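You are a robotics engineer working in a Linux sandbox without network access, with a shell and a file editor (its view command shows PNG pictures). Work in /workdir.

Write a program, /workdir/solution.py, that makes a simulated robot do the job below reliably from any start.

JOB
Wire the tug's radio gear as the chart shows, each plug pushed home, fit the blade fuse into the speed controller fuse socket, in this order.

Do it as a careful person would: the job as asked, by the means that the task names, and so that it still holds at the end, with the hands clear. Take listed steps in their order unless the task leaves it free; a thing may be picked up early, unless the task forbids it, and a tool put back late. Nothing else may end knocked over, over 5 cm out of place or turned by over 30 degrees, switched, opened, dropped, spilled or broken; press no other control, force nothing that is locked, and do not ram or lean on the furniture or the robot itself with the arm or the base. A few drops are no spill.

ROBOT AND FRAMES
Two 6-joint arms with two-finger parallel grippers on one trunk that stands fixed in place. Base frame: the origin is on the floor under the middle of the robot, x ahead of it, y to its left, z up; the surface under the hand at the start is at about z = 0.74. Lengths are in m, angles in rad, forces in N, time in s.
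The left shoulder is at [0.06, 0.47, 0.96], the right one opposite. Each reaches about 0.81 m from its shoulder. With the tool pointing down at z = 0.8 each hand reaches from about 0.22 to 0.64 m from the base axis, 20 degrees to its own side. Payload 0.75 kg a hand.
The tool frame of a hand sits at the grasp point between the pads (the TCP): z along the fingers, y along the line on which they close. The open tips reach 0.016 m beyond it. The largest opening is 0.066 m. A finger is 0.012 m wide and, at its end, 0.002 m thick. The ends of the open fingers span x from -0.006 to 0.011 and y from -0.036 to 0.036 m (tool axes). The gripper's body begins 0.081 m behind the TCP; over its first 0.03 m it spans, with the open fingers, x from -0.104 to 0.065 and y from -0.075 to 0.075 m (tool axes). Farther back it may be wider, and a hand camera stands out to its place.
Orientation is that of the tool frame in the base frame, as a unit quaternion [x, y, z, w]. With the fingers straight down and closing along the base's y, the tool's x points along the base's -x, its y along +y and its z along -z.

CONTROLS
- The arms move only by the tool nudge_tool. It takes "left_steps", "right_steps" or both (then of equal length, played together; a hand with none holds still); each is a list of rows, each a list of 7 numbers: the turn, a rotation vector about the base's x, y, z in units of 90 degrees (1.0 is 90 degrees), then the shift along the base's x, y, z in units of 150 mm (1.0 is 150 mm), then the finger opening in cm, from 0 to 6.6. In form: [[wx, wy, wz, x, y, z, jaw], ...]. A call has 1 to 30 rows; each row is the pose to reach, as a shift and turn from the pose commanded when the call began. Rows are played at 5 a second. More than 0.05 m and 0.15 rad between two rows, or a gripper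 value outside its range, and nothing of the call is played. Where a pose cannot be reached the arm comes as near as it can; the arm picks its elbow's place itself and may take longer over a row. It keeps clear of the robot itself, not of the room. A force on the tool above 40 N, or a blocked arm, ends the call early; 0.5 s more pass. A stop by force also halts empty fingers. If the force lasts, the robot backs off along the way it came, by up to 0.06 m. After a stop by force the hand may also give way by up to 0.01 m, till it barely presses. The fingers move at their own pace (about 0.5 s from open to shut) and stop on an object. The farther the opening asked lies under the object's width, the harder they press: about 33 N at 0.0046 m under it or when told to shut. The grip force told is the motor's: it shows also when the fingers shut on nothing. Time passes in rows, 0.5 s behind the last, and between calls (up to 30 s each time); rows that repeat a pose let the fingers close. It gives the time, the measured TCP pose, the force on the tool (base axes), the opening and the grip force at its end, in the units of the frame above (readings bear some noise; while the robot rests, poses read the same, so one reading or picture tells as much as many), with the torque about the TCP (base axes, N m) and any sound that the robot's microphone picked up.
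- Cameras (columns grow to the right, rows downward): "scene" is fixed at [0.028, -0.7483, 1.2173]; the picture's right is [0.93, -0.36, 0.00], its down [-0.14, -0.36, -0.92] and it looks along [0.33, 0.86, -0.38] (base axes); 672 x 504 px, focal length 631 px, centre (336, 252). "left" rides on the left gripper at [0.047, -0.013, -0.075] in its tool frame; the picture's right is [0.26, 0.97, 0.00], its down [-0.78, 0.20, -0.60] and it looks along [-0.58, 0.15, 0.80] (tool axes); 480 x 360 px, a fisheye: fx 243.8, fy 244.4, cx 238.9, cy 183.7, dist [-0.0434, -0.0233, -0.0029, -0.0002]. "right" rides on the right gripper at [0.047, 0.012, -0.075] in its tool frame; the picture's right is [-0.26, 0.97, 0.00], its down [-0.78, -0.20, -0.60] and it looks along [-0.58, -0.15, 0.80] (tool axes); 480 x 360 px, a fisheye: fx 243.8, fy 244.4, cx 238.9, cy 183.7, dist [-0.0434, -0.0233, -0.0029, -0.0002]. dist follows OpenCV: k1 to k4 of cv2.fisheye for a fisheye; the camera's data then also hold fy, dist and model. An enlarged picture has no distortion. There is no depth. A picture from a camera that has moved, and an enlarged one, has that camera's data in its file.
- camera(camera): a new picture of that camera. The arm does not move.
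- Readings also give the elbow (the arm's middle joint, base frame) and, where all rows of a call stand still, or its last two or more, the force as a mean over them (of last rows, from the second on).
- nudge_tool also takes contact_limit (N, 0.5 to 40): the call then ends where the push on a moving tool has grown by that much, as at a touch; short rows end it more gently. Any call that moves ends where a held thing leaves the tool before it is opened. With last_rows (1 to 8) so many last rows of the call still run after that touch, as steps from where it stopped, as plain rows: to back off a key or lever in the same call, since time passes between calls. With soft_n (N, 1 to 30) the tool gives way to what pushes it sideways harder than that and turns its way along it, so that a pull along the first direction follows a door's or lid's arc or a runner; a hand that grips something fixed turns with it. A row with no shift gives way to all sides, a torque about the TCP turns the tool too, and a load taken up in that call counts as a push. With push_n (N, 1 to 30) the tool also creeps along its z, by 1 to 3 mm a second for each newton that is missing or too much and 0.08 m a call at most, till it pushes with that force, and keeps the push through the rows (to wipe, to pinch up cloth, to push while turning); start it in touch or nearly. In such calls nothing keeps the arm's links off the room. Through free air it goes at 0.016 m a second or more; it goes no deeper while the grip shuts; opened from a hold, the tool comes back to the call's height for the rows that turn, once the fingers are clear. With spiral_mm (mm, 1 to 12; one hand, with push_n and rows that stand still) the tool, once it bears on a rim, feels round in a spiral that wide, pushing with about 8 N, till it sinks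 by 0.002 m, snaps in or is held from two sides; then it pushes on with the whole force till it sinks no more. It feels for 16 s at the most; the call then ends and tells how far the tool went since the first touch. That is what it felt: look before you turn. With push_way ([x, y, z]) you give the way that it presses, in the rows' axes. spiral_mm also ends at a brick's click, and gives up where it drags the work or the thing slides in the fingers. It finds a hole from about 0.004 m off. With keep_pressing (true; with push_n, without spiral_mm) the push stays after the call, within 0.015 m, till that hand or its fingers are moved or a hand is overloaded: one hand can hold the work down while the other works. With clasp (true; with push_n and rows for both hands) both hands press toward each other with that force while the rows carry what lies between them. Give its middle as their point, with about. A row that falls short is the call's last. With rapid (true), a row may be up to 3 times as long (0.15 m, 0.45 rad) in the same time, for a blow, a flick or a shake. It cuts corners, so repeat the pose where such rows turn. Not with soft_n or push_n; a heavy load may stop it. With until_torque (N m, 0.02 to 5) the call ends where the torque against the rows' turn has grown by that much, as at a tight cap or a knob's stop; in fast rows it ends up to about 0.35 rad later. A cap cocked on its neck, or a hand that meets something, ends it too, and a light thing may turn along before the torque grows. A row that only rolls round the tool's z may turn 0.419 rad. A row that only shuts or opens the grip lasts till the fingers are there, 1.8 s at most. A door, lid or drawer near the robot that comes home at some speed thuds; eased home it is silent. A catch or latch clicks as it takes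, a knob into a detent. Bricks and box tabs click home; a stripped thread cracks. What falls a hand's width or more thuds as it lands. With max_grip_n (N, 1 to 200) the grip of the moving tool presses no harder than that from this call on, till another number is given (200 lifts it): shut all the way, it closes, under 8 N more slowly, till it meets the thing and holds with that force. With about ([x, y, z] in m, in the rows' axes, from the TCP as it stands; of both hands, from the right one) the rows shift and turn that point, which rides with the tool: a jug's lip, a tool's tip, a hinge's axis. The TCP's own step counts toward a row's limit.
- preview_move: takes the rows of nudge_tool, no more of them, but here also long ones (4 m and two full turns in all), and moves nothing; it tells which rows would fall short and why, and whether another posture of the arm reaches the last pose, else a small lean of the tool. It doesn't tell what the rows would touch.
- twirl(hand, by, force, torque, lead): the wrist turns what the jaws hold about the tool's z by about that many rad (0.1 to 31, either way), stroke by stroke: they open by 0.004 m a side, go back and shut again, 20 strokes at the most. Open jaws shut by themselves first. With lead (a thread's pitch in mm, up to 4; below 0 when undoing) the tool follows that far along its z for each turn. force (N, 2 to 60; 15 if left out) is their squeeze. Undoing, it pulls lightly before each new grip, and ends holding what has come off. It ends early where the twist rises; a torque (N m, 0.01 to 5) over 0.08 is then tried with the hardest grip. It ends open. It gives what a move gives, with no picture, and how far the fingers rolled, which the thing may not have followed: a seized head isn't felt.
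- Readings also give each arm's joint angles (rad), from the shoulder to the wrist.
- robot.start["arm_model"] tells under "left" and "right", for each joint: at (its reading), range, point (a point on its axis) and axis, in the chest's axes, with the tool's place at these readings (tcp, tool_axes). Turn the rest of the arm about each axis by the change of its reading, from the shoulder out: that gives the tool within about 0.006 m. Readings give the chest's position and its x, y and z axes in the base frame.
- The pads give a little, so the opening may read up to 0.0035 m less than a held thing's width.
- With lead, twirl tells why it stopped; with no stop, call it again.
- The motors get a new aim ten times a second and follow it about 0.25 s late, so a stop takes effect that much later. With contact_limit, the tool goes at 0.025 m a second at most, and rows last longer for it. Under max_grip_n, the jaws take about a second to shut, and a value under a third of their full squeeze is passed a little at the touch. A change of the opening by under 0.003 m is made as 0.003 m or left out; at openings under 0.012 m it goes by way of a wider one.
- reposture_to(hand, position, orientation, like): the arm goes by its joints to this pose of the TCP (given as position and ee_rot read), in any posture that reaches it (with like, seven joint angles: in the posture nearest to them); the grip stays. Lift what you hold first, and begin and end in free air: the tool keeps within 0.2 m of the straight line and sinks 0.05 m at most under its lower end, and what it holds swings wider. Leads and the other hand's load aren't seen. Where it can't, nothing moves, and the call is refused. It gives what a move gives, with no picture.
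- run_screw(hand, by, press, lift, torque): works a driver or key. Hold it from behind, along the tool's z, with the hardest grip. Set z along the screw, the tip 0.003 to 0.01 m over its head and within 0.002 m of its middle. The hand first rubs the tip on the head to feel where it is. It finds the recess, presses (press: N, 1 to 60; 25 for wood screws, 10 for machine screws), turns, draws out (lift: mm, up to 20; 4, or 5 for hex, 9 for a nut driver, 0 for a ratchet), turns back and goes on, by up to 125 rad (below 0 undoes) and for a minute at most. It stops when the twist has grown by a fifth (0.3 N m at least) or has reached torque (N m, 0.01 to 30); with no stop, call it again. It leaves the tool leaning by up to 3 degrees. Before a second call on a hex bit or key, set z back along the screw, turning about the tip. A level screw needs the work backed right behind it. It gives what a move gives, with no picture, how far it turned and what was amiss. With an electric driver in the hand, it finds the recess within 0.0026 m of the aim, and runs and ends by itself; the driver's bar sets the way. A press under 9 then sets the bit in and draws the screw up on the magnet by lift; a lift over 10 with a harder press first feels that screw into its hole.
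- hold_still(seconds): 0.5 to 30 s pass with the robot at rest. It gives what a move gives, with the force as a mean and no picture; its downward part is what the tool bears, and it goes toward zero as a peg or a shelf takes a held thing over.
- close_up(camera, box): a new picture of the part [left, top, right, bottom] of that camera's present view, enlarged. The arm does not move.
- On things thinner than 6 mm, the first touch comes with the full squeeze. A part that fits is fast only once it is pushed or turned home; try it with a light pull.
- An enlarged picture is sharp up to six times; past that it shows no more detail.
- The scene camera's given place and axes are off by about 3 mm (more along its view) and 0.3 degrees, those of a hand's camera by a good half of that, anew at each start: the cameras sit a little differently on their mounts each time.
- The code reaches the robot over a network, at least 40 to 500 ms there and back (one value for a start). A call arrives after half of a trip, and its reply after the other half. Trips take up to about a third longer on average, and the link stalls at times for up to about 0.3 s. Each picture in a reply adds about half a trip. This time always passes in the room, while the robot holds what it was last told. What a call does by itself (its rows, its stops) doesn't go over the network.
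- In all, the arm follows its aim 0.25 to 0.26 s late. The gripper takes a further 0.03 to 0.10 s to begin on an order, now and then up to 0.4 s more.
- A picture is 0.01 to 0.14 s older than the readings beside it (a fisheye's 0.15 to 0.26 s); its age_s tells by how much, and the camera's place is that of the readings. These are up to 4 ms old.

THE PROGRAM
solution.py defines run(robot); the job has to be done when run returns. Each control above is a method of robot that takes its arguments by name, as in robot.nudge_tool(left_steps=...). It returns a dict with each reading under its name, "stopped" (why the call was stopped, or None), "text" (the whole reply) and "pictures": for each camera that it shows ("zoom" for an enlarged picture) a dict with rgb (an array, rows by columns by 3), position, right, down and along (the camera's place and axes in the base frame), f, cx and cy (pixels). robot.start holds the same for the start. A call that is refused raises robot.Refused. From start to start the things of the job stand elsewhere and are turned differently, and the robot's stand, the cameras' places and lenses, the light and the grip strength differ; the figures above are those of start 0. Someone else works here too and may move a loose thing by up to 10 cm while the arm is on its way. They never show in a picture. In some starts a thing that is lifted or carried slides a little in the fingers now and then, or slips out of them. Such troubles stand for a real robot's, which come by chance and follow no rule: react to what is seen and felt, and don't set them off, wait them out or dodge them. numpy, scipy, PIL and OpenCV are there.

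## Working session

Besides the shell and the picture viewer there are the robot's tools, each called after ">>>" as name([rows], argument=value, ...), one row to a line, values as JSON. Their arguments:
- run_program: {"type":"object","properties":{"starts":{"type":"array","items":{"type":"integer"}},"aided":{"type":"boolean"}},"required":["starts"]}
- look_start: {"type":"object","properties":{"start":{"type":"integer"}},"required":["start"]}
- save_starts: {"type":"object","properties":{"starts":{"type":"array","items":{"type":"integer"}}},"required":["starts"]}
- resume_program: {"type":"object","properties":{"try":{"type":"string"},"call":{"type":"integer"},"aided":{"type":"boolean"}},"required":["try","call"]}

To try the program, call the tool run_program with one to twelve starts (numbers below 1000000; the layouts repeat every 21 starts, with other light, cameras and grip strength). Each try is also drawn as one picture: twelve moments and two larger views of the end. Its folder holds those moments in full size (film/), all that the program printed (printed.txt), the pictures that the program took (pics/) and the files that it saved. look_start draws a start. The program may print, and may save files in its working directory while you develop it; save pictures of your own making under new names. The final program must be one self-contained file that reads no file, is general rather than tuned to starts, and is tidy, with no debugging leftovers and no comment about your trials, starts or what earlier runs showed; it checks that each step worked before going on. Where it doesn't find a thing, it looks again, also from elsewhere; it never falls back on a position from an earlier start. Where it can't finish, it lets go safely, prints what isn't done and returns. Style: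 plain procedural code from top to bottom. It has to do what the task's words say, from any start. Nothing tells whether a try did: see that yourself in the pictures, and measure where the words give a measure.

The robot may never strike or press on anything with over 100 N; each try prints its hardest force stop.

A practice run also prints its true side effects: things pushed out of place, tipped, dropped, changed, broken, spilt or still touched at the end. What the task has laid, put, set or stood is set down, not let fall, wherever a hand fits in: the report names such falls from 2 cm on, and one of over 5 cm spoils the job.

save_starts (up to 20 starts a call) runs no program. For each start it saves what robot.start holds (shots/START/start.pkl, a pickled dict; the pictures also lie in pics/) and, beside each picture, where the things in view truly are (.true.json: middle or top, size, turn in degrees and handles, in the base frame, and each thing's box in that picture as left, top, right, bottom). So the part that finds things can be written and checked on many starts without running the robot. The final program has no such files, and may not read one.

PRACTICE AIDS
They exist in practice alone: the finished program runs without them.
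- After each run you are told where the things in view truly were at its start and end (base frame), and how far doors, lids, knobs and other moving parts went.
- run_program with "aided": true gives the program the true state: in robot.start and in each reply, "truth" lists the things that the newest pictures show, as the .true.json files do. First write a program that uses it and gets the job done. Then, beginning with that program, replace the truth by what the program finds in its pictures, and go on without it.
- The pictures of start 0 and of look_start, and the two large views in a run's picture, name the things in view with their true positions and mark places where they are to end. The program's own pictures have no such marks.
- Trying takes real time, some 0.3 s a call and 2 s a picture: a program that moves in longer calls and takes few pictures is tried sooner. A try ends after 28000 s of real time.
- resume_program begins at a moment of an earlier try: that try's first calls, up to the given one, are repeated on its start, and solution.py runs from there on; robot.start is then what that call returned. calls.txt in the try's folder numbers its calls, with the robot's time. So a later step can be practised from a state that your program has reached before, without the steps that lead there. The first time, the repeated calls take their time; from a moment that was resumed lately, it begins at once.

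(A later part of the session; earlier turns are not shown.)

```bash
cd /workdir && cat src/d_sight.py src/e_plan.py
```

```text
# ---------------------------------------------------------------- looking

TABLE = 0.74
TABLE_GRID = np.stack(np.meshgrid(np.arange(-0.36, 0.12, MM), np.arange(-0.46, 0.46, MM), [0], indexing="ij"), -1)[:, :, 0]


def photograph(arm, target, size):
    """An enlarged picture from a hand's camera, reaching about size around a point of the board frame."""
    aim = place(inverse(true_tool(arm) @ arm["mount"]), target)
    half = np.clip(arm["lens"]["f"] * np.arctan(size / np.linalg.norm(aim)), 28, 170)
    height, width = arm["lens"]["rgb"].shape[:2]
    middle = np.clip(pixels(arm["lens"], aim), half, [width - half, height - half])
    box = [int(edge) for edge in (*(middle - half), *(middle + half))]
    view = dict(arm["robot"].close_up(camera=arm["hand"], box=box)["pictures"]["zoom"])
    view["mount"], view["opening"] = arm["mount"], arm["opening"]
    view["pose"] = true_tool(arm) @ arm["mount"]
    view["image"] = cv2.GaussianBlur(view["rgb"] * arm["gains"], (0, 0), 0.8)
    view["open"] = np.ones(view["rgb"].shape[:2], np.float32)
    return view


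def calibrate_hand(arm):
    """Balance the camera's colours on the grey table, and find where the fingertips are before it."""
    view = photograph(arm, place(true_tool(arm), FINGERTIP), 0.055)
    colours = view["rgb"].reshape(-1, 3).astype(np.float32)
    top, bottom = colours.max(1), colours.min(1)
    grey = colours[(top > 90) & (top < 250) & (bottom > 0.7 * top)]
    balance = np.median(grey / grey.mean(1, keepdims=True), 0)
    arm["gains"] = 1 / balance
    tool = view["pose"] @ inverse(view["mount"])
    fingers, seen = fit_outline(view, lambda eye: finger_outline(view["opening"]), tool,
                                [1e-4] * 3 + [0.004] * 3, {k: (0.006, 9) for k in (3, 4, 5)})
    if seen > 0.6:
        arm["mount"] = shifted(arm["mount"], -place(inverse(tool), fingers[:3, 3]))
    return seen > 0.6


def sight_board(view, doubt, prior=None):
    """The camera's pose in the board frame as the marks on the gear tell it, or None."""
    prior = view["pose"] if prior is None else prior
    rough = search_board(view, prior, doubt)
    if rough is None:
        return None
    camera, marks = refine_board(view, prior, doubt, rough)
    return camera if marks >= 5 else None


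def calibrate_arm(arm, view, camera):
    """Make the arm's readings agree with the camera pose found for its picture."""
    believed, tool = view["pose"] @ inverse(view["mount"]), camera @ inverse(view["mount"])
    arm["twist"] = arm["twist"] @ pose(believed[:3, :3].T @ tool[:3, :3])
    arm["frame"] = shifted(arm["frame"], tool[:3, 3] - believed[:3, 3])
    view["pose"] = camera


def find_gear(arm):
    """Find the red speed controller, and from it the board frame. Until then the arm works in the base frame."""
    grid = np.stack(np.meshgrid(np.arange(0.3, 0.75, 0.004), np.arange(-0.5, 0.5, 0.004), [TABLE + 0.055]), -1)[:, :, 0]
    view = photograph(arm, place(true_tool(arm), [-0.07, 0, 0.3]), 0.25)
    spots = pixels(view, place(inverse(view["pose"]), grid))
    red = (sample(feature(view, "red"), spots) > 0.5) & in_picture(view, spots)
    red = cv2.morphologyEx(cv2.morphologyEx(red.astype(np.uint8), cv2.MORPH_CLOSE, disc(3)), cv2.MORPH_OPEN, disc(7))
    count, labels = cv2.connectedComponents(red)
    for blob in sorted((labels == k for k in range(1, count)), key=np.sum, reverse=True):
        origin = grid[blob].mean(0) - [0.012, 0.0675, 0.055]
        camera = sight_board(view, (3 * DEG, 0.012), shifted(view["pose"], -origin))
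        if camera is not None:
            calibrate_arm(arm, view, camera)
            return True
    return False


def disc(size):
    return cv2.getStructuringElement(cv2.MORPH_ELLIPSE, (size, size))


def obstacles(seated):
    return np.array([*BLOCKS, *(seated_block(kind, socket) for socket, kind in seated.items() if kind in LEADS)])


def mask_view(view, blocks=()):
    """Note where a picture is not covered by the fingers or by some blocks."""
    fingers = place(inverse(view["mount"]), finger_corners(view["opening"], [-0.001, 0.07]))
    boxes = [place(inverse(view["pose"]), box_corners(block + [[-0.002], [0.002]])) for block in blocks]
    hidden = np.zeros(view["rgb"].shape[:2], np.uint8)
    for corners in [*fingers, *boxes]:
        if corners[:, 2].max() > 0.02:
            spots = pixels(view, np.maximum(corners, [-1, -1, 0.01]))
            cv2.fillConvexPoly(hidden, cv2.convexHull(spots.astype(np.int32)), 1)
    view["open"] = 1 - cv2.dilate(hidden, disc(7)).astype(np.float32)
    return view


def look_up(view, image, points):
    """What an image of a view shows at points of the board frame, and 0 where they are hidden."""
    spots = pixels(view, place(inverse(view["pose"]), points))
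    flat = spots.reshape(-1, spots.shape[-2], 2)
    return sample(image * view["open"], flat).reshape(spots.shape[:-1]) * in_picture(view, spots)


def blackness(view):
    if "black" not in view:
        top = view["image"].max(2)
        table = np.percentile(top[view["open"] > 0.5], 60)
        view["black"] = ramp(top / np.float32(table), 0.5, 0.36).astype(np.float32)
    return view["black"]


def blobs(view, colour, height, width):
    """The points of the patches of a colour that are at least a width across, on a level above the table."""
    maps = {name: look_up(view, feature(view, name), TABLE_GRID + height * Z) > 0.5 for name in {colour, *LEADS}}
    own = maps.pop(colour).astype(np.uint8)
    own |= cv2.morphologyEx(own, cv2.MORPH_CLOSE, disc(11)) & cv2.dilate(np.any(list(maps.values()), 0).astype(np.uint8), disc(3))
    own = cv2.morphologyEx(cv2.morphologyEx(own, cv2.MORPH_CLOSE, disc(3)), cv2.MORPH_OPEN, disc(int(width / MM) | 1))
    count, labels = cv2.connectedComponents(own)
    return [TABLE_GRID[labels == k] + height * Z for k in range(1, count)]


def lying(points):
    """A level frame in the middle of the points, with x along their length."""
    along = np.linalg.eigh(np.cov(points[:, :2].T))[1][:, 1]
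    return pose(turn(Z * np.arctan2(along[1], along[0])), points.mean(0))


def find_plugs(view, colour):
    """The plugs of a colour that lie on the table: (pose, share of the outline seen)."""
    def cable_side(plug):
        sleeve = place(plug, np.outer(np.linspace(-0.017, -0.022, 6), X))
        cable = place(plug, [[[x, y, 0] for y in np.linspace(-0.005, 0.005, 11)] for x in np.linspace(-0.026, -0.033, 8)])
        return look_up(view, blackness(view), sleeve).mean() + look_up(view, feature(view, colour), cable).max(1).mean()

    found = []
    for points in blobs(view, colour, LEADS[colour]["radius"], 0.008):
        if 150 < len(points) < 1000:
            plug = max((lying(points) @ pose(turn(Z * way)) for way in (0, np.pi)), key=cable_side)
            plug, seen = fit_outline(view, lambda eye: plug_outline(colour, eye), plug,
                                     [1e-4, 0.06, 0.3, 0.01, 0.01, 0.003], {2: (0.3, 7), 3: (0.004, 5), 4: (0.002, 3)})
            if seen > 0.45 and cable_side(plug) > 0.5:
                found.append((plug, seen))
    return found


def blade_contrast(view, fuse):
    """How much the places of the fuse's blades stand out, in shades of grey, from what is around them."""
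    across = np.array([-0.0135, -0.0105, -0.0055, -0.0025, 0.0025, 0.0055, 0.0105, 0.0135])
    sides = [[[x, y, 0] for x in FUSE[0] + np.linspace(0.004, 0.011, 8)] for y in across]
    ends = [[[FUSE[0] + BLADES + dx, side * y, 0] for y in np.linspace(0.005, 0.011, 8)]
            for side in (-1, 1) for dx in (-0.0015, 0.0015)]
    points = place(fuse, sides + ends)
    grey = np.log(look_up(view, view["image"].mean(2), points) + 10)
    plain = np.prod([1 - look_up(view, feature(view, name), points) for name in HUES], 0) * (grey > 3)
    return (np.minimum(abs(grey[::2] - grey[1::2]), 0.2) * plain[::2] * plain[1::2]).mean()


def find_fuses(view):
    found = []
    for points in blobs(view, "orange", FUSE[2], 0.01):
        if 350 < len(points) < 1100:
            middle, _, angle = cv2.minAreaRect((points[:, :2] / MM).astype(np.float32))
            fits = [fit_outline(view, fuse_outline, pose(turn(Z * (angle * DEG + way)), [*np.multiply(middle, MM), FUSE[2]]),
                                [0.06, 0.06, 0.3, 0.01, 0.01, 0.003], {2: (0.2, 5)}) for way in (0, np.pi / 2)]
            fuse, seen = max(fits, key=lambda fit: fit[1])
            if seen > 0.5:
                found.append((max((fuse, fuse @ pose(turn(Z * np.pi))), key=lambda way: blade_contrast(view, way)), seen))
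    return found


def find_parts(view, kind):
    return find_fuses(view) if kind == "orange" else find_plugs(view, kind)


def colour_maps(view, kinds):
    return {kind: (look_up(view, feature(view, kind), TABLE_GRID + 0.003 * Z) > 0.5).astype(np.uint8) for kind in kinds}


def find_stretches(view, colour):
    """Level frames on those stretches of a lead's cable that are straight and away from its plugs."""
    own = colour_maps(view, [colour])[colour]
    points = TABLE_GRID[own > cv2.dilate(cv2.morphologyEx(own, cv2.MORPH_OPEN, disc(9)), disc(31))] + CABLE * Z
    runs = [points[np.linalg.norm(points - spot, axis=1) < 0.012] for spot in points[::20]]
    return [lying(run) for run in runs if len(run) > 40 and abs(place(inverse(lying(run)), run)[:, 1]).max() < 0.005]


def crossed(part):
    """Whether the cable of another lead shows across a part."""
    view, half = part["view"], half_sizes(part["kind"])
    back = place(part["pose"], np.outer(np.arange(-half[0] - 0.006, half[0], 0.5 * MM), X))
    others = [colour for colour in LEADS if colour != part["kind"]] if part["kind"] in LEADS else ["blue", "green"]
    return max(look_up(view, feature(view, colour), back).sum() for colour in others) > 3


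def meeting_places(view, kinds):
    """Where things of different colours touch or cross."""
    near = sum(cv2.dilate(cv2.morphologyEx(own, cv2.MORPH_OPEN, disc(2)), disc(9)) for own in colour_maps(view, kinds).values())
    count, labels = cv2.connectedComponents(cv2.dilate((near > 1).astype(np.uint8), disc(15)))
    return [TABLE_GRID[labels == k].mean(0) for k in range(1, count)]


def covered_leads(view, kinds):
    """The leads that are cut in two, in a close view, by something lying across them."""
    maps = colour_maps(view, kinds)
    sleeves = (look_up(view, blackness(view), TABLE_GRID + 0.003 * Z) > 0.5).astype(np.uint8)
    covered = set()
    for colour in set(kinds) & set(LEADS):
        others = cv2.dilate(sum(maps[kind] for kind in kinds if kind != colour), disc(7)) > 0
        own = cv2.morphologyEx(maps[colour], cv2.MORPH_OPEN, disc(2))
        labels = cv2.connectedComponents(own | cv2.dilate(cv2.morphologyEx(sleeves, cv2.MORPH_OPEN, disc(4)), disc(4)))[1]
        if len(set(labels[others & (own > 0)])) > 1:
            covered.add(colour)
    return covered


def free_room(views):
    """For each point of the table's grid, how far it is from anything that is not seen to be bare table."""
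    bare = np.zeros(TABLE_GRID.shape[:2], bool)
    for view in views:
        shade = np.log(view["image"].mean(2) + 10)
        edges = np.hypot(*np.gradient(shade)) > 0.035
        busy = edges | (blackness(view) > 0.5) | (np.max([feature(view, kind) for kind in HUES], 0) > 0.5)
        bare |= look_up(view, 1 - busy.astype(np.float32), TABLE_GRID) > 0.5
    return cv2.distanceTransform(cv2.morphologyEx(bare.astype(np.uint8), cv2.MORPH_CLOSE, disc(2)), cv2.DIST_L2, 3) * MM


def take_stock(views, kinds):
    """The loose parts in the views, each with the view that shows it best."""
    parts = []
    found = [{"kind": kind, "pose": part, "seen": seen, "view": view}
             for view in views for kind in kinds for part, seen in find_parts(view, kind)]
    for part in sorted(found, key=lambda part: np.linalg.norm((part["pose"] - part["view"]["pose"])[:3, 3]) - 0.3 * part["seen"]):
        twins = [other for other in parts if other["kind"] == part["kind"]]
        if all(np.linalg.norm((part["pose"] - other["pose"])[:2, 3]) > 0.02 for other in twins):
            parts.append(part)
    return parts


# ---------------------------------------------------------------- planning
# A grip is the pose of the tool in the frame of the part that it holds. Pitches
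# of the tool are in degrees, each with the cost of choosing it.

GRIPPER_BODY = np.array([[x, y, -0.081] for x in np.linspace(-0.104, 0.065, 20) for y in np.linspace(-0.075, 0.075, 18)])
# Balls round the hand (middle in the tool frame, radius), and the upper front edge (x, z) of the robot's stand.
HAND_BALLS = np.array([[0, 26, -15, 43], [0, -26, -15, 43], [0, 27, -84, 66], [0, -27, -84, 66], [-76, 0, -141, 60]]) * MM
STAND_EDGE = np.array([0.159, 0.82])
PLUG_PITCHES = {4: 0.5, 12: 0.0, 20: 0.1, 28: 0.6}
FUSE_PITCHES = {37: 0.2, 42: 0.0}
RELAY_PITCHES = {-22: 0.8, -10: 0.3, 2: 0.0, 14: 0.0, 26: 0.4}
HOVER = 0.055


def make_grip(kind, pitch, inset):
    """The grip with the fingertips level with the part's underside, an inset ahead of its rear end."""
    half, axes = half_sizes(kind), hand_axes(0, pitch * DEG)
    return pose(axes, [inset - half[0], 0, 0.0096 * max(-np.sin(pitch * DEG), 0) - half[2]] - axes @ FINGERTIP)


def hovering(tool, height):
    """A pose on the way down to a grip."""
    return shifted(tool, height * unit(Z - tool[:3, 2]))


def clearance(tool, opening, blocks):
    """How far the fingers and the gripper's body stay from the gear, and the body from the table."""
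    fingers = finger_corners(opening, np.arange(0, 0.075, 0.008)).reshape(-1, 2, 2, 3)
    fingers = np.linspace(fingers[:, 0], fingers[:, 1], 4).reshape(-1, 3)
    points = place(tool, np.r_[fingers, GRIPPER_BODY])[:, None]
    return min(np.maximum(blocks[:, 0] - points, points - blocks[:, 1]).max(2).min(), points[len(fingers):, 0, 2].min() - 0.015)


def strain(arm, tool, easy=0.555):
    """A cost for reaching a pose. It grows as the wrist gets farther than easy from the shoulder, and near the stand."""
    tool = read_tool(arm, tool)
    span = np.linalg.norm(tool[:3, 3] - arm["lengths"][2] * tool[:3, 2] - arm["shoulder"])
    beyond = np.maximum(place(tool, HAND_BALLS[:, :3])[:, [0, 2]] - STAND_EDGE, 0)
    room = (np.linalg.norm(beyond, axis=1) - HAND_BALLS[:, 3]).min()
    joints = joints_for(arm, tool, 0.1) if span < 0.592 and room > 0.003 else None
    if joints is None or joints[4] < 0.2:
        return np.inf
    return 0.3 * (max(span - easy, 0) / 0.02) ** 2 + 2 * max(0.5 - joints[4], 0) + (max(0.024 - room, 0) / 0.012) ** 2


def clutter(part, inset, opening):
    """How much lies where the open fingers come down beside a part."""
    view, half = part["view"], half_sizes(part["kind"])
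    if "coloured" not in view:
        view["coloured"] = np.max([feature(view, kind) for kind in HUES], 0)
    along, across = inset - half[0] + np.linspace(-0.003, 0.012, 11), np.arange(half[1] + 0.001, opening / 2 + 0.01, MM)
    points = np.stack(np.meshgrid(along, np.r_[-across, across], [0.003 - half[2]]), -1)[:, :, 0]
    eye = place(inverse(part["pose"]), view["pose"][:3, 3])
    over = meet_plane(eye, points - eye, 0.7 * half[2] * Z, Z)
    shows = (abs(over[..., 1]) > half[1] + 0.001) & (over[..., 1] * points[..., 1] > 0)
    under_tips = abs(points[..., 1]) < opening / 2 + 0.0045
    points = place(part["pose"], points)
    loose = look_up(view, view["coloured"], points) * np.where(under_tips, 1, 0.15)
    solid = look_up(view, blackness(view), points) * np.where(under_tips, 2, 1)
    return ((loose + solid) * shows).sum() / 30


def ways_to_take(arm, part, pitches, blocks):
    """The ways an arm can take a part. The hand leans about the part's axis only where it must."""
    kind, width = part["kind"], 2 * half_sizes(part["kind"])[1]
    insets = (0.002, 0.006, 0.011) if kind in LEADS else (0.002,) if kind == "fuse sideways" else (0.007, 0.003, 0.010)
    steepest = (30 if kind in LEADS else 12) * DEG
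    crowding = {(inset, width + gap): 30 * abs(inset - insets[0]) + 1.2e-5 / gap ** 2
                + (0 if "socket" in part else clutter(part, inset, width + gap))
                for inset in insets for gap in ((0.012, 0.018) if kind == "cable" else (0.005, 0.008, 0.012))}
    ways = []
    for lean in steepest * np.array([0, 1, -1, 2, -2, 3, -3]) / 3:
        for (pitch, dislike), inset in itertools.product(pitches.items(), insets):
            grip = shifted(make_grip(kind, pitch, inset), (width / 2 + 0.004) * np.sin(abs(lean)) * Z)
            taking = pose(turn(X * lean)) @ grip
            tool = part["pose"] @ taking
            cost = dislike + 4 * abs(lean) + max(strain(arm, tool), strain(arm, hovering(tool, HOVER)))
            fitting = [(crowded, opening) for (at, opening), crowded in crowding.items()
                       if at == inset and cost < np.inf and clearance(tool, opening, blocks) > 0.002]
            if fitting:
                ways.append({"cost": cost + min(fitting)[0], "arm": arm, "part": part, "grip": grip, "taking": taking,
                             "width": width, "opening": min(fitting)[1], "pitch": pitch})
        if lean <= 0 and any(way["cost"] < 1 + 4 * abs(lean) for way in ways):
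            break
    return ways


def home_pose(socket, roll=0.0):
    """Where a part sits when it is pushed home."""
    if socket == "fuse":
        return pose(turn(Z * np.pi) @ turn(Y * np.pi / 2), FUSE_SOCKET + FUSE[0] * Z)
    return pose(turn(X * roll), [-HALF_BODY, SOCKETS[socket], SOCKET_Z])


def best_roll(arm, kind, socket, grip, blocks):
    """The cost of pushing a part home with a grip, and the roll about its axis that makes it least."""
    choices = [(np.inf, 0.0)]
    for roll in [0] if kind == "orange" else arm["side"] * DEG * np.array([0, 8, 16, 23, 30]):
        tool = home_pose(socket, roll) @ grip
        cost = strain(arm, tool, 0.53) + 0.6 * (roll / (30 * DEG)) ** 2
        if cost < min(choices)[0] and clearance(tool, 2 * half_sizes(kind)[1] + 0.005, blocks) > 0.001:
            choices.append((cost, roll))
    return min(choices)


def open_sockets(kind, seated):
    return [socket for socket in CHART[kind] if socket not in seated]


def arches_over(spot, kind, seated, margin=0.03):
    """The other leads that arch over a spot, or will once they are wired, each with its count of loose plugs."""
    found = {}
    for colour in set(LEADS) - {kind}:
        first, second = (SOCKETS[socket] for socket in CHART[colour])
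        depth = 0.44 * np.sqrt(LEADS[colour]["length"] ** 2 - (first - second) ** 2) - 0.03
        ahead, aside = min(spot[0] + 0.07, 0), spot[1] - (first + second) / 2
        if np.hypot(ahead / (depth + margin), aside / (abs(first - second) / 2 + margin)) < 1:
            found[colour] = len(open_sockets(colour, seated))
    return found


def dragged(plug, socket):
    """About where a plug comes to lie when the other end of its lead goes into a socket."""
    anchor = np.array([-0.07, SOCKETS[socket], 0])
    way = plug["pose"][:3, 3] - anchor
    return anchor + way * min(1, 0.85 * LEADS[plug["kind"]]["length"] / np.linalg.norm(way))


def direct_moves(arm, part, seated):
    """The ways to take a part straight to one of its sockets."""
    kind, blocks = part["kind"], obstacles(seated)
    sockets = [part["socket"]] if "socket" in part else open_sockets(kind, seated)
    moves = []
    for way in ways_to_take(arm, part, FUSE_PITCHES if kind == "orange" else PLUG_PITCHES, blocks):
        for socket in sockets:
            crossing = len(sockets) == 2 and (part["pose"][1, 0] > 0) != (socket == sockets[0])
            cost = way["cost"] + best_roll(arm, kind, socket, way["grip"], blocks)[0] + 0.8 * crossing
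            if cost < np.inf:
                moves.append({**way, "cost": cost, "socket": socket})
    return moves


def landings(arms, part, seated, room):
    """Poses on the table from which a part is easier to fit, with their costs.

    Until the wiring is done the fuse belongs beside the board, where no lead sweeps it along.
    """
    kind, blocks, tugging = part.get("lead", part["kind"]), obstacles(seated), "lead" in part
    grip = make_grip(kind, *((37, 0.007) if kind == "orange" else (12, 0.002)))
    pushing = [min(best_roll(arm, kind, socket, grip, blocks)[0] for socket in open_sockets(kind, seated)) for arm in arms]
    anchors = [place(home_pose(socket), -0.024 * X) for socket in CHART[kind] if socket in seated]
    parking = kind == "orange" and len(seated) < 8
    found = []
    for spot, free in zip(TABLE_GRID[::25, ::25].reshape(-1, 3), room[::25, ::25].ravel()):
        distance = np.linalg.norm(spot - part["pose"][:3, 3])
        if parking:
            fit = 0 < spot[0] < 0.05 and 0.33 < abs(spot[1]) < 0.37
        else:
            fit = (-0.25 < spot[0] < -0.08 and abs(spot[1]) < 0.3 and distance > 0.07 * tugging
                   and min(arches_over(spot, kind, seated, 0.07 if tugging else 0.04).values(), default=2) == 2)
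        slack = all(np.linalg.norm(spot - end) < 0.75 * LEADS[kind]["length"] - 0.05 * tugging for end in anchors)
        for heading in np.arange(8) * np.pi / 4 if fit and slack and free > 0.015 else []:
            landing = pose(turn(Z * heading), spot + half_sizes(part["kind"])[2] * Z)
            onward = [push + strain(arm, landing @ grip) for arm, push in zip(arms, pushing) if push < np.inf]
            cost = min([*onward, 4 if parking or tugging else np.inf])
            if cost < np.inf and (not parking or clearance(landing @ grip, 0.041, blocks) > 0.008):
                swing = np.arccos(np.clip(landing[:2, 0] @ part["pose"][:2, 0], -1, 1))
                found.append((cost + 150 * max(0.04 - free, 0) + 3 * distance + 0.2 * swing, landing))
    return sorted(found, key=lambda choice: choice[0])


def best_landing(arm, choices, grip, blocks):
    """The cost and the pose of the best of the landings that an arm reaches with a grip."""
    best = np.inf, None
    for cost, landing in choices:
        if cost >= best[0]:
            break
        tool = landing @ grip
        cost += strain(arm, tool) + strain(arm, shifted(tool, 0.09 * Z))
        if cost < best[0] and clearance(tool, 0.041, blocks) > 0.008:
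            best = cost, landing
    return best


def relay_moves(arm, part, seated, choices):
    """The ways to move a part to one of some landings. The fuse can also be taken by its top and a blade's tip."""
    blocks, moves = obstacles(seated), {}
    ways = ways_to_take(arm, part, RELAY_PITCHES, blocks)
    for side in (-1, 1) if part["kind"] == "orange" else []:
        frame = pose(turn(Z * side * np.pi / 2), BLADES / 2 * X)
        sideways = {**part, "kind": "fuse sideways", "pose": part["pose"] @ frame}
        ways += [{**way, "part": part, "cost": way["cost"] + 3, "grip": frame @ way["grip"], "taking": frame @ way["taking"]}
                 for way in ways_to_take(arm, sideways, RELAY_PITCHES, blocks)]
    for way in sorted(ways, key=lambda way: way["cost"]):
        if (way["pitch"], way["width"]) not in moves:
            cost, landing = best_landing(arm, choices, way["grip"], blocks)
            moves[way["pitch"], way["width"]] = {**way, "cost": way["cost"] + cost, "landing": landing, "choices": choices}
    return [move for move in moves.values() if move["cost"] < np.inf]


def tug_moves(arms, views, colour, plug, seated, room):
    """The ways to draw a plug out into the open by its cable. The plug is None if it was not found."""
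    def dislike(stretch):
        spot = stretch["pose"][:3, 3]
        off = CHANCE.random() if plug is None else 30 * abs(np.linalg.norm(spot - plug["pose"][:3, 3]) - 0.06)
        barred = spot[0] > -0.03 or abs(spot[1]) > 0.38 or 0 in arches_over(spot, colour, seated, 0.02).values()
        return np.inf if barred else off + 40 * max(-0.25 - spot[0], 0) + clutter(stretch, 0.006, 0.02)

    stretches = [{"kind": "cable", "lead": colour, "pose": frame @ pose(turn(Z * way)), "view": view}
                 for view in views for frame in find_stretches(view, colour) for way in (0, np.pi)]
    moves = []
    for cost, stretch in sorted(((dislike(stretch), stretch) for stretch in stretches), key=lambda pair: pair[0])[:4]:
        choices = landings(arms, stretch, seated, room) if cost < np.inf else []
        moves += [{**move, "cost": move["cost"] + cost} for arm in arms for move in relay_moves(arm, stretch, seated, choices)]
    return moves


def plug_moves(arms, views, plug, parts, seated, room, setbacks):
    """The ways to get on with a loose plug. No lead is closed over another's plug, if that can be helped."""
    kind, spot = plug["kind"], plug["pose"][:3, 3]
    arches, closing = arches_over(spot, kind, seated).values(), len(open_sockets(kind, seated)) == 1
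    twins = [other for other in parts if other["kind"] == kind and other is not plug and not closing]
    trapping = closing and any(kind in arches_over(other["pose"][:3, 3], other["kind"], seated) for other in parts)
    snagged = 0 in arches or crossed(plug)
    moves = [move for arm in arms for move in direct_moves(arm, plug, seated)]
    awkward = min((move["cost"] for move in moves), default=np.inf) > 4
    for move in moves:
        drawn_under = any(0 in arches_over(dragged(twin, move["socket"]), kind, seated).values() for twin in twins)
        move["cost"] += 10 * trapping + 2.5 * drawn_under
    if awkward or trapping and 1 in arches:
        choices = landings(arms, plug, seated, room)
        moves += [{**move, "cost": move["cost"] + 2} for arm in arms for move in relay_moves(arm, plug, seated, choices)]
    moves = [{**move, "cost": move["cost"] + 7 * snagged} for move in moves]
    if snagged or not moves or setbacks >= 2:
        moves += [{**move, "cost": move["cost"] + 2 * snagged} for move in tug_moves(arms, views, kind, plug, seated, room)]
    return [{**move, "cost": move["cost"] - 6 * closing - 3 * any(arches) - 6 * spot[0]} for move in moves]


def fuse_moves(arms, fuse, seated, room, setbacks):
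    """The ways to get on with the fuse: first out of the way of the wiring, and into its socket when that is done."""
    x, y = fuse["pose"][:2, 3]
    wiring = len(seated) < 8
    if wiring and (x > -0.02 and abs(y) > 0.29 or abs(y) > 0.36 or setbacks > 2):
        return []
    moves = [] if wiring else [move for arm in arms for move in direct_moves(arm, fuse, seated)]
    if min((move["cost"] for move in moves), default=np.inf) > 4:
        choices = landings(arms, fuse, seated, room)
        moves += [{**move, "cost": move["cost"] + 2} for arm in arms for move in relay_moves(arm, fuse, seated, choices)]
    return [{**move, "cost": move["cost"] - 12 + 8 * crossed(fuse)} for move in moves]
```

```bash
cd /workdir && cat src/f_work.py
```

```text
# ---------------------------------------------------------------- the survey

# Shifts of the perch (ahead, outward, up) for looking again from elsewhere, and how far out each one looks.
GLANCES = [(0, 0, 0, 0.18), (0.08, 0.03, -0.05, 0.06), (-0.02, -0.03, -0.1, 0.18), (0.04, 0.16, -0.05, 0.22)]


def go_to_perch(arm, glance=0):
    """Go high over the arm's half of the table, to look on and be out of the other's way."""
    if arm.get("glance") == glance:
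        return
    side, here = -arm["side"], true_tool(arm)
    position = place(arm["frame"], [0.28, side * 0.17, TABLE + 0.42])
    position[1] = side * max(side * position[1], 0.13)
    position += np.multiply(GLANCES[glance][:3], [1, side, 1])
    sight = np.array([-0.13, side * GLANCES[glance][3], 0]) - position - [-0.05, 0, 0.07]
    axes = hand_axes(0, np.arctan2(sight[0], -sight[2]) - 8 * DEG, np.arctan2(sight[1], -sight[2]))
    arm["jaw"] = OPEN
    move_through(arm, [raised(here, 0.12), pose(axes, position)], 0.045)
    arm["glance"] = glance


def calibrate_posture(arm, axes, y):
    """Calibrate an arm against the gear with its hand turned the way it will push."""
    arm["glance"] = None
    for x, z in ((-0.115, 0.25), (-0.14, 0.23), (-0.09, 0.27)):
        move_through(arm, [pose(axes, [x, y, z] - axes @ arm["mount"][:3, 3])], 0.04)
        view = photograph(arm, np.array([0, y, 0.05]), 0.15)
        camera = sight_board(view, (2 * DEG, 0.003))
        note("calib", arm["hand"], camera is not None)
        if camera is not None:
            calibrate_arm(arm, view, camera)
            note("   ", turn_vector(arm["twist"]) / DEG, arm["frame"][:3, 3])
            return


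def set_up(arms):
    """Calibrate both arms against the gear; False if one of them does not find it."""
    for arm in arms:
        move_through(arm, [pose(hand_axes(0, -10 * DEG), [0.30, -0.17 * arm["side"], TABLE + 0.28])], 0.045)
    for arm in arms:
        side = -arm["side"]
        calibrate_hand(arm)
        for y, pitch in ((0.17, 32), (0.1, 38), (0.25, 28), (0.1, 24)):
            move_through(arm, [pose(hand_axes(0, pitch * DEG), [0.30, y * side, TABLE + 0.28])], 0.045)
            if find_gear(arm):
                break
        else:
            return False
        arm["calibrated"] = True
        calibrate_posture(arm, hand_axes(0, 14 * DEG, -side * 6 * DEG), 0.14 * side)
        go_to_perch(arm)
    return True


def look_over(arms, seated, glance):
    """A view of the table from each arm's perch, corrected by the marks on the gear."""
    views = []
    for arm in arms:
        go_to_perch(arm, glance)
    for arm in arms:
        view = photograph(arm, np.array([-0.12, -0.18 * arm["side"], 0]), 0.235)
        camera = sight_board(view, (1.5 * DEG, 0.003))
        view["arm"], view["fix"] = arm, np.eye(4) if camera is None else camera @ inverse(view["pose"])
        view["pose"] = view["fix"] @ view["pose"]
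        views.append(mask_view(view, obstacles(seated)))
    return views


def look_closer(views, spot, size):
    """An enlarged picture of a spot from the perch whose fingers hide it least, or else from the nearer one."""
    around = spot + box_corners([[-0.015, -0.015, 0], [0.015, 0.015, 0]])
    view = max(views, key=lambda view: look_up(mask_view(dict(view)), 1, around).sum() - view["arm"]["side"] * spot[1])
    close = photograph(view["arm"], place(inverse(view["fix"]), spot), size)
    close["pose"] = view["fix"] @ close["pose"]
    return mask_view(close)


def inspect_socket(views, kind, socket):
    """The part that sticks in a socket, with how far it stands out, or None."""
    home = home_pose(socket)
    view = look_closer(views, home[:3, 3], 0.045)
    view["pose"] = refine_board(view, view["pose"], (0.3 * DEG, 0.0005), view["pose"])[0]
    found, seen = fit_outline(view, outline_of(kind), short_of(home, 0.003), [1e-4, 0.02, 0.03, 0.008, 0.002, 0.0003],
                              {3: (0.008, 17), 4: (0.003, 7)})
    out = -place(inverse(home), found[:3, 3])[0]
    note("inspect", socket, round(out / MM, 1), round(seen, 2))
    return {"kind": kind, "pose": found, "view": view, "socket": socket, "out": out} if seen > 0.35 else None


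def loose_parts(views, kinds, seated):
    """The parts on the table. A fuse is looked at closely for the way its blades point."""
    parts = take_stock(views, kinds)
    closer = [mask_view(look_closer(views, part["pose"][:3, 3], 0.04), obstacles(seated)) for part in parts if part["kind"] == "orange"]
    fuses = sorted(take_stock(closer, ["orange"]), key=lambda part: -part["seen"] - 5 * blade_contrast(part["view"], part["pose"]))
    note("fuses", [(np.round(p["pose"][:3, 3] / MM).tolist(), round(p["seen"], 2), round(float(blade_contrast(p["view"], p["pose"])), 3)) for p in fuses])
    return [part for part in parts if part["kind"] in LEADS] + fuses[:1]


def pinned_leads(views, kinds, seated):
    """The leads that something lies across."""
    places = []
    for view in views if len(kinds) > 1 else []:
        places += [spot for spot in meeting_places(view, kinds) if -view["arm"]["side"] * spot[1] > -0.02
                   and abs(spot[1]) < 0.33 and spot[0] < 0 and all(np.linalg.norm(spot - other) > 0.025 for other in places)]
    return set().union(*(covered_leads(mask_view(look_closer(views, spot, 0.05), obstacles(seated)), kinds) for spot in places))


# ---------------------------------------------------------------- handling

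def short_of(home, distance):
    return home @ pose(position=-distance * X)


def holding(arm):
    return arm["jaw"] == 0 and -0.004 < arm["opening"] - arm["width"] < 0.001


def look_again(arm, part, seated, reach, tilt):
    """The part as the hand's camera sees it now, or None if it is not within reach of where it was."""
    view = photograph(arm, part["pose"][:3, 3], 0.024 + 1.25 * reach)
    if "socket" not in part:
        mask_view(view, obstacles(seated))
    if part["kind"] == "cable":
        frames = [frame @ pose(turn(Z * np.pi * (frame[:3, 0] @ part["pose"][:3, 0] < 0))) for frame in find_stretches(view, part["lead"])]
        found = min(frames, key=lambda frame: np.linalg.norm((frame - part["pose"])[:3, 3]), default=None)
        near = found is not None and np.linalg.norm((found - part["pose"])[:3, 3]) < reach + 0.006
        return {**part, "pose": found, "view": view} if near else None
    rocking, count = 0.06 if part["kind"] == "orange" else 1e-4, 2 * int(4 + reach / 0.004) + 1
    found, seen = fit_outline(view, outline_of(part["kind"]), part["pose"], [rocking, 0.08, 0.3, 0.01, 0.01, 0.003],
                              {1: (tilt, 3), 2: (0.16, 5), 3: (reach, count), 4: (reach, count)})
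    note("again", (inverse(part["pose"]) @ found)[:3, 3] / MM, turn_vector(inverse(part["pose"]) @ found) / DEG, found[2, 3], seen)
    return {**part, "pose": found, "view": view} if seen > (0.35 if "socket" in part else 0.5) else None


def take_hold(move, seated, setbacks):
    """Take a part with the best grip that a close look allows; True if it is in the fingers."""
    arm, part = move["arm"], move["part"]
    arm["glance"] = None
    hover = hovering(part["pose"] @ move["taking"], HOVER)
    if not move_through(arm, [shifted(hover, 0.04 * Z), hover], 0.04):
        return False
    part = look_again(arm, part, seated, *((0.012, 0.1) if "socket" in part else (0.024, 0.3)))
    if part is None or part["kind"] in LEADS and "socket" not in part and setbacks < 4 and crossed(part):
        note("NOT TAKEN", "gone" if part is None else "crossed")
        return False
    moves = relay_moves(arm, part, seated, move["choices"]) if "landing" in move else direct_moves(arm, part, seated)
    moves = [other for other in moves if other.get("socket") == move.get("socket")]
    if not moves:
        note("NOT TAKEN", "no way")
        return False
    move.update(min(moves, key=lambda other: other["cost"] + min(setbacks, 1.5) * CHANCE.random()))
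    note("grip", move["cost"], "pitch", move["pitch"], "inset", (place(move["grip"], FINGERTIP)[0] + half_sizes(part["kind"])[0]) / MM, "open", move["opening"], "width", move["width"], "lean", np.linalg.norm(turn_vector(move["taking"] @ inverse(move["grip"]))) / DEG)
    arm["jaw"], arm["width"] = move["opening"], move["width"]
    move_through(arm, [hovering(part["pose"] @ move["taking"], height) for height in (HOVER, 0.021)], 0.02)
    part = look_again(arm, part, seated, 0.006, 0.1)
    if part is None:
        note("NOT TAKEN", "gone")
        return False
    tool = part["pose"] @ move["taking"]
    settle_at(arm, hovering(tool, 0.021), 0.002)
    sinking = 0 if "socket" in part else 0.004 if part["kind"] == "cable" else 0.0015
    move_through(arm, [hovering(tool, -sinking)], 0.007, touching=True)
    note("down", (inverse(tool) @ true_tool(arm))[:3, 3] / MM)
    if true_tool(arm)[2, 3] < tool[2, 3] + 0.007:
        set_jaw(arm, 0)
        note("shut", arm["opening"])
    if not holding(arm):
        note("NOT TAKEN", "no hold")
        let_go(arm)
    return holding(arm)


def let_go(arm):
    set_jaw(arm, min(arm["jaw"] or max(arm["width"], arm["opening"]) + 0.007, OPEN))
    move_through(arm, [hovering(true_tool(arm), 0.035)], 0.012)


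def set_down(arm, kind, tool):
    """Carry what is held to a pose on the table, and let go of it if it gets there."""
    height = 0.1 if kind == "orange" else 0.07
    if move_through(arm, [raised(true_tool(arm), height), raised(tool, height), shifted(tool, 0.025 * Z)]) and holding(arm):
        move_through(arm, [shifted(tool, -0.003 * Z)], 0.007, touching=True)
        if true_tool(arm)[2, 3] < tool[2, 3] + 0.015:
            let_go(arm)


def measure_grip(arm, kind, grip):
    """The grip as a picture shows it, or None if the part is not seen in the fingers."""
    view = photograph(arm, place(true_tool(arm) @ inverse(grip), 0.002 * X * (1 if kind == "orange" else -1)), 0.026)
    tool = view["pose"] @ inverse(view["mount"])
    prior = tool @ inverse(grip)
    rocking = 0.02 if kind == "orange" else 1e-4
    part, seen = fit_outline(view, outline_of(kind), prior, [rocking, 0.3, 0.02, 0.004, 0.001, 0.002],
                             {1: (0.5, 17), 3: (0.008, 9), 5: (0.004, 5)})
    note("  held", turn_vector(inverse(prior) @ part) / DEG, (inverse(prior) @ part)[:3, 3] / MM, seen)
    return inverse(part) @ tool if seen > 0.4 else None


def sight_socket(arm, socket, reach):
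    """Shift the arm's calibration so that the socket is where a picture shows it; the shift, or None."""
    if socket == "fuse":
        view = photograph(arm, FUSE_SOCKET, 0.025 + reach)
        label, seen = fit_outline(view, label_outline, pose(position=FUSE_SOCKET), [1e-4] * 3 + [0.004, 0.004, reach / 3],
                                  {3: (reach, 17), 4: (reach, 17)})
        shift = label[:3, 3] - FUSE_SOCKET
    else:
        view = photograph(arm, np.array([0, SOCKETS[socket], SOCKET_Z]), 0.011 + reach)
        shift, seen = fit_ring(view, socket, reach / MM)
    note("  socket", shift / MM, seen)
    if seen < 0.45:
        return None
    arm["frame"] = shifted(arm["frame"], -shift)
    return shift


def line_up(arm, kind, socket, home, grip):
    """Bring the pin or the blades just before the socket, by sight; the grip as last seen, or None."""
    prong = BLADES if kind == "orange" else LEADS[kind]["pin"]
    aside = home[:3, :3] @ Y * np.sign(arm["mount"][1, 3]) * (0 if kind == "orange" else 0.005)
    for gap, tries in ((0.022, 2), (0.007, 3)):
        for _ in range(tries):
            goal = shifted(short_of(home, prong + gap), aside * (gap > 0.01))
            if not settle_at(arm, goal @ grip, gap / 8) or not holding(arm):
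                return None
            grip = measure_grip(arm, kind, grip)
            if grip is None:
                return None
            shift = sight_socket(arm, socket, 0.45 * gap)
            probe(arm, None, kind, grip)
            if shift is not None and np.linalg.norm((true_tool(arm) @ inverse(grip) - goal)[:3, 3]) < 0.35 * gap:
                break
        if shift is None:
            return None
    return grip if settle_at(arm, short_of(home, prong + 0.003) @ grip, 0.0008) else None


def jacobian(arm, joints):
    return np.array([tool_for(arm, joints + 1e-5 * step)[:3, 3] - tool_for(arm, joints)[:3, 3] for step in np.eye(6)]).T / 1e-5


def push_step(arm, tool, way, force):
    """Aim at a tool pose and push beyond it, along a way, with a force."""
    joints = joints_for(arm, read_tool(arm, tool), 0)
    joints = arm["joints"] if joints is None else joints
    lead = np.clip((joints - arm["joints"]) / 0.0008, -1, 1) * arm["band"]
    return play(arm, [joints + lead + jacobian(arm, joints).T @ arm["frame"][:3, :3].T @ way * force / STIFFNESS] * 2)


def press(arm, way, forces):
    """Push what is held a little farther along a way, then ease off; True if it snapped."""
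    sounds = [push_step(arm, shifted(true_tool(arm), MM * way), way, force)["text"] for force in forces]
    sounds.append(play(arm, [arm["joints"]] * 2)["text"])
    arm["lead"] = np.zeros(6)
    return "snap" in "".join(sounds)


def push_home(arm, home, grip, prong):
    """Push a part in, a millimetre or a newton at a time; True if it snaps home.

    A part that sticks under the full push is cocked in its socket: its rear end is swayed to free it.
    """
    move_through(arm, [short_of(home, prong - 0.002) @ grip], 0.004, touching=True)
    sways = list(np.interp(np.arange(18), [0, 3, 4, 5, 9, 13, 17], [-0.7, -2.8, -1, 1, 3, 0, -3]) * MM)
    force, sway, snapped = 0, 0, False
    out = -place(inverse(home) @ true_tool(arm), inverse(grip)[:3, 3])[0]
    for _ in range(50):
        reply = push_step(arm, home @ pose(position=[MM - out, 0, sway]) @ grip, home[:3, 0], force)
        before, out = out, -place(inverse(home) @ true_tool(arm), inverse(grip)[:3, 3])[0]
        note("  push", force, round(sway / MM, 1), np.round(place(inverse(home) @ true_tool(arm), inverse(grip)[:3, 3]) / MM, 1), np.round(reply[arm["hand"] + "_ft_force"]))
        snapped = "snap" in reply["text"]
        missed = force > 10 and out > prong - 0.002
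        if snapped or missed or reply["stopped"] or out < -0.003 or not sways:
            break
        if before - out > 0.0015:
            force = max(force - 0.5, 0)
        elif before - out < 0.0005 and force < 16:
            force += 1.25
        elif before - out < 0.0005:
            sway = sways.pop(0)
    return press(arm, home[:3, 0], [9] * snapped) or snapped


def fit_part(move, seated, setbacks):
    """Carry a part to its socket and push it home; True if it snapped in and was let go.

    After a miss, the aim is varied.
    """
    arm, kind, socket, grip = move["arm"], move["part"]["kind"], move["socket"], move["grip"]
    prong, blocks = BLADES if kind == "orange" else LEADS[kind]["pin"], obstacles(seated)
    home = home_pose(socket, best_roll(arm, kind, socket, grip, blocks)[1])
    if "socket" in move["part"]:
        path = [shifted(true_tool(arm), -0.035 * home[:3, 0])]
    elif kind == "orange":
        path = [raised(true_tool(arm), 0.13)] + [shifted(home, stop) @ grip for stop in ((-0.12, 0, 0.07), (-0.02, 0, 0.05), (0, 0, 0.04))]
    else:
        stops = [(-0.16, 0, 0.04)] * (len(open_sockets(kind, seated)) == 2) + [(-0.07, 0, 0.03), (-0.05, 0, 0)]
        path = [shifted(home, stop) @ grip for stop in stops]
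    if not move_through(arm, path):
        return False
    for attempt in range(3):
        grip = line_up(arm, kind, socket, home, grip) if holding(arm) else None
        if grip is None:
            note("LOST", arm["opening"])
            return False
        move["grip"] = grip
        note("ENTER", kind, socket, "roll", turn_vector(home)[0] / DEG, "pitch", np.arcsin(grip[0, 2]) / DEG)
        aim = (0.0007 if kind == "orange" else -0.0015) * Z + min(attempt + setbacks, 3) * CHANCE.uniform(-0.6, 0.6, 3) * [0, MM, MM]
        snapped = push_home(arm, home @ pose(position=aim), grip, prong)
        note("RESULT", kind, socket, snapped)
        probe(arm, None, kind, grip)
        if snapped:
            let_go(arm)
            return True
        move_through(arm, [short_of(home, prong + 0.02) @ grip], 0.008, touching=True)
    return False


def give_up(arms, move, seated, room):
    """Lay a part that is still in the fingers back on the table: in a good place, or else clear of the gear."""
    arm, part, kind = move["arm"], move["part"], move["part"]["kind"]
    here = true_tool(arm)
    retreat = shifted(here, [min(-0.07 - here[0, 3], 0), 0, 0.04 * (kind == "orange")])
    move_through(arm, [raised(here, retreat[2, 3]), retreat])
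    landing = best_landing(arm, landings(arms, part, seated, room), move["grip"], obstacles(seated))[1]
    if landing is not None and holding(arm):
        set_down(arm, kind, landing @ move["grip"])
    if holding(arm):
        put_down_here(arm)


def put_down_here(arm):
    """Lower what is held until the table or a taut cable stops it, and let go."""
    here = true_tool(arm)
    move_through(arm, [shifted(here, (0.012 - here[2, 3]) * Z)], 0.007, touching=True)
    let_go(arm)


# ---------------------------------------------------------------- the job

ROUNDS = 50
NEARLY_HOME = 0.0032


def choose_move(arms, views, parts, seated, room, setbacks, searching):
    """The best thing to do next, or None.

    The uppermost lead goes first, so that no two wind round each other. After a long search, a lead is pulled at to
    bring a plug to light.
    """
    wiring = [kind for kind in LEADS if open_sockets(kind, seated)]
    pinned = pinned_leads(views, wiring + ["orange"] * bool(wiring), seated)
    note("SURVEY", pinned, [(p["kind"], np.round(p["pose"][:2, 3] / MM).tolist(), round(np.arctan2(p["pose"][1, 0], p["pose"][0, 0]) / DEG)) for p in parts])
    moves = []
    for part in parts:
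        kind = part["kind"]
        if "socket" in part:
            moves += [{**move, "cost": move["cost"] - 12} for arm in arms for move in direct_moves(arm, part, seated)]
        elif kind == "orange":
            moves += fuse_moves(arms, part, seated, room, setbacks[kind])
        else:
            moves += plug_moves(arms, views, part, [other for other in parts if "socket" not in other], seated, room, setbacks[kind])
    if searching and not moves:
        moves = [move for kind in wiring for move in tug_moves(arms, views, kind, None, seated, room)]

    def cost(move):
        part = move["part"]
        kind = part.get("lead", part["kind"])
        winding = 0 if kind not in pinned or "socket" in part else 6 if "lead" in part else 14
        return move["cost"] + winding + setbacks[kind] * (1.5 + CHANCE.random())

    return min(moves, key=cost, default=None)


def carry_out(arms, move, seated, room, setbacks):
    """Take a part and fit it, press it home or move it; True if that went as planned."""
    arm, part, kind = move["arm"], move["part"], move["part"]["kind"]
    note("MOVE", arm["hand"], kind, part["pose"][:2, 3], move.get("socket") or move["landing"][:2, 3], move["cost"], part.get("out", ""))
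    at_table = at_socket = arm["frame"], arm["twist"]
    if move.get("socket") == "fuse":
        calibrate_posture(arm, (home_pose("fuse") @ move["grip"])[:3, :3], FUSE_SOCKET[1] - 0.05 * arm["side"])
        at_socket = arm["frame"], arm["twist"]
    arm["frame"], arm["twist"] = at_socket if "socket" in part else at_table
    done = take_hold(move, seated, setbacks)
    if done and "socket" not in part:
        done = move_through(arm, [shifted(true_tool(arm), 0.07 * Z)], 0.02) and holding(arm)
    if done and "landing" in move:
        set_down(arm, kind, move["landing"] @ move["grip"])
    elif done and part.get("out", 1) < NEARLY_HOME:
        press(arm, home_pose(move["socket"])[:3, 0], [3, 6, 9, 11, 13])
        let_go(arm)
    elif done:
        arm["frame"], arm["twist"] = at_socket
        done = fit_part(move, seated, setbacks)
    arm["frame"], arm["twist"] = at_table
    if holding(arm):
        give_up(arms, move, seated, room)
    return done


def review(views, doubtful, seated, pressed, searching):
    """Inspect the doubtful sockets and bring the seated ones up to date; the parts that stand out of theirs."""
    stuck = []
    for socket, kind in list(doubtful.items()):
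        part = inspect_socket(views, kind, socket)
        if part is None and socket in seated and not searching:
            continue
        seated.pop(socket, None)
        if part is not None and part["out"] > (0.0025 if socket in pressed else 0.0015 if "fuse" in seated else 0.001):
            stuck.append(part)
            continue
        if part is not None:
            seated[socket] = kind
        del doubtful[socket]
    return stuck


def do_job(arms, seated):
    """Look, choose a move and make it, until every part is seen home in its socket."""
    setbacks = dict.fromkeys(CHART, 0)
    doubtful, pressed, glance = {}, set(), 0
    for _ in range(ROUNDS):
        views = look_over(arms, seated, glance % len(GLANCES))
        searching = glance >= len(GLANCES) - 1
        stuck = review(views, doubtful, seated, pressed, searching)
        if len(seated) == 9 and not doubtful:
            return
        move = None
        if len(stuck) == len(doubtful):
            views = [mask_view(view, obstacles(seated)) for view in views]
            parts = loose_parts(views, [kind for kind in CHART if open_sockets(kind, seated)], seated)
            room = free_room(views)
            move = choose_move(arms, views, stuck + parts, seated, room, setbacks, searching)
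        if move is None:
            glance += 1
            if glance > 2 * len(GLANCES):
                return
            continue
        part, socket = move["part"], move.get("socket")
        kind = part.get("lead", part["kind"])
        done = carry_out(arms, move, seated, room, setbacks[kind])
        setbacks[kind] += 0.5 * (socket is None) if done else 1
        glance = int(socket == "fuse")
        if socket is not None:
            doubtful[socket] = kind
        if socket is not None and done:
            seated[socket] = kind
            if part.get("out", 1) < NEARLY_HOME:
                pressed.add(socket)
            elif len(seated) >= 8:
                doubtful.update(seated)


def run(robot):
    arms, seated = [make_arm(robot, hand) for hand in HANDS], {}
    try:
        if set_up(arms):
            do_job(arms, seated)
        else:
            print("The radio gear was not found.")
    except robot.Refused as refusal:
        print("A call was refused:", refusal)
    for arm in arms:
        if holding(arm):
            put_down_here(arm)
        if arm["calibrated"]:
            go_to_perch(arm)
    note("SEATED", len(seated), seated)
    undone = [socket for sockets in CHART.values() for socket in sockets if socket not in seated]
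    print("Not done: " + ", ".join(undone) if undone else "All eight plugs and the fuse are home.")
```

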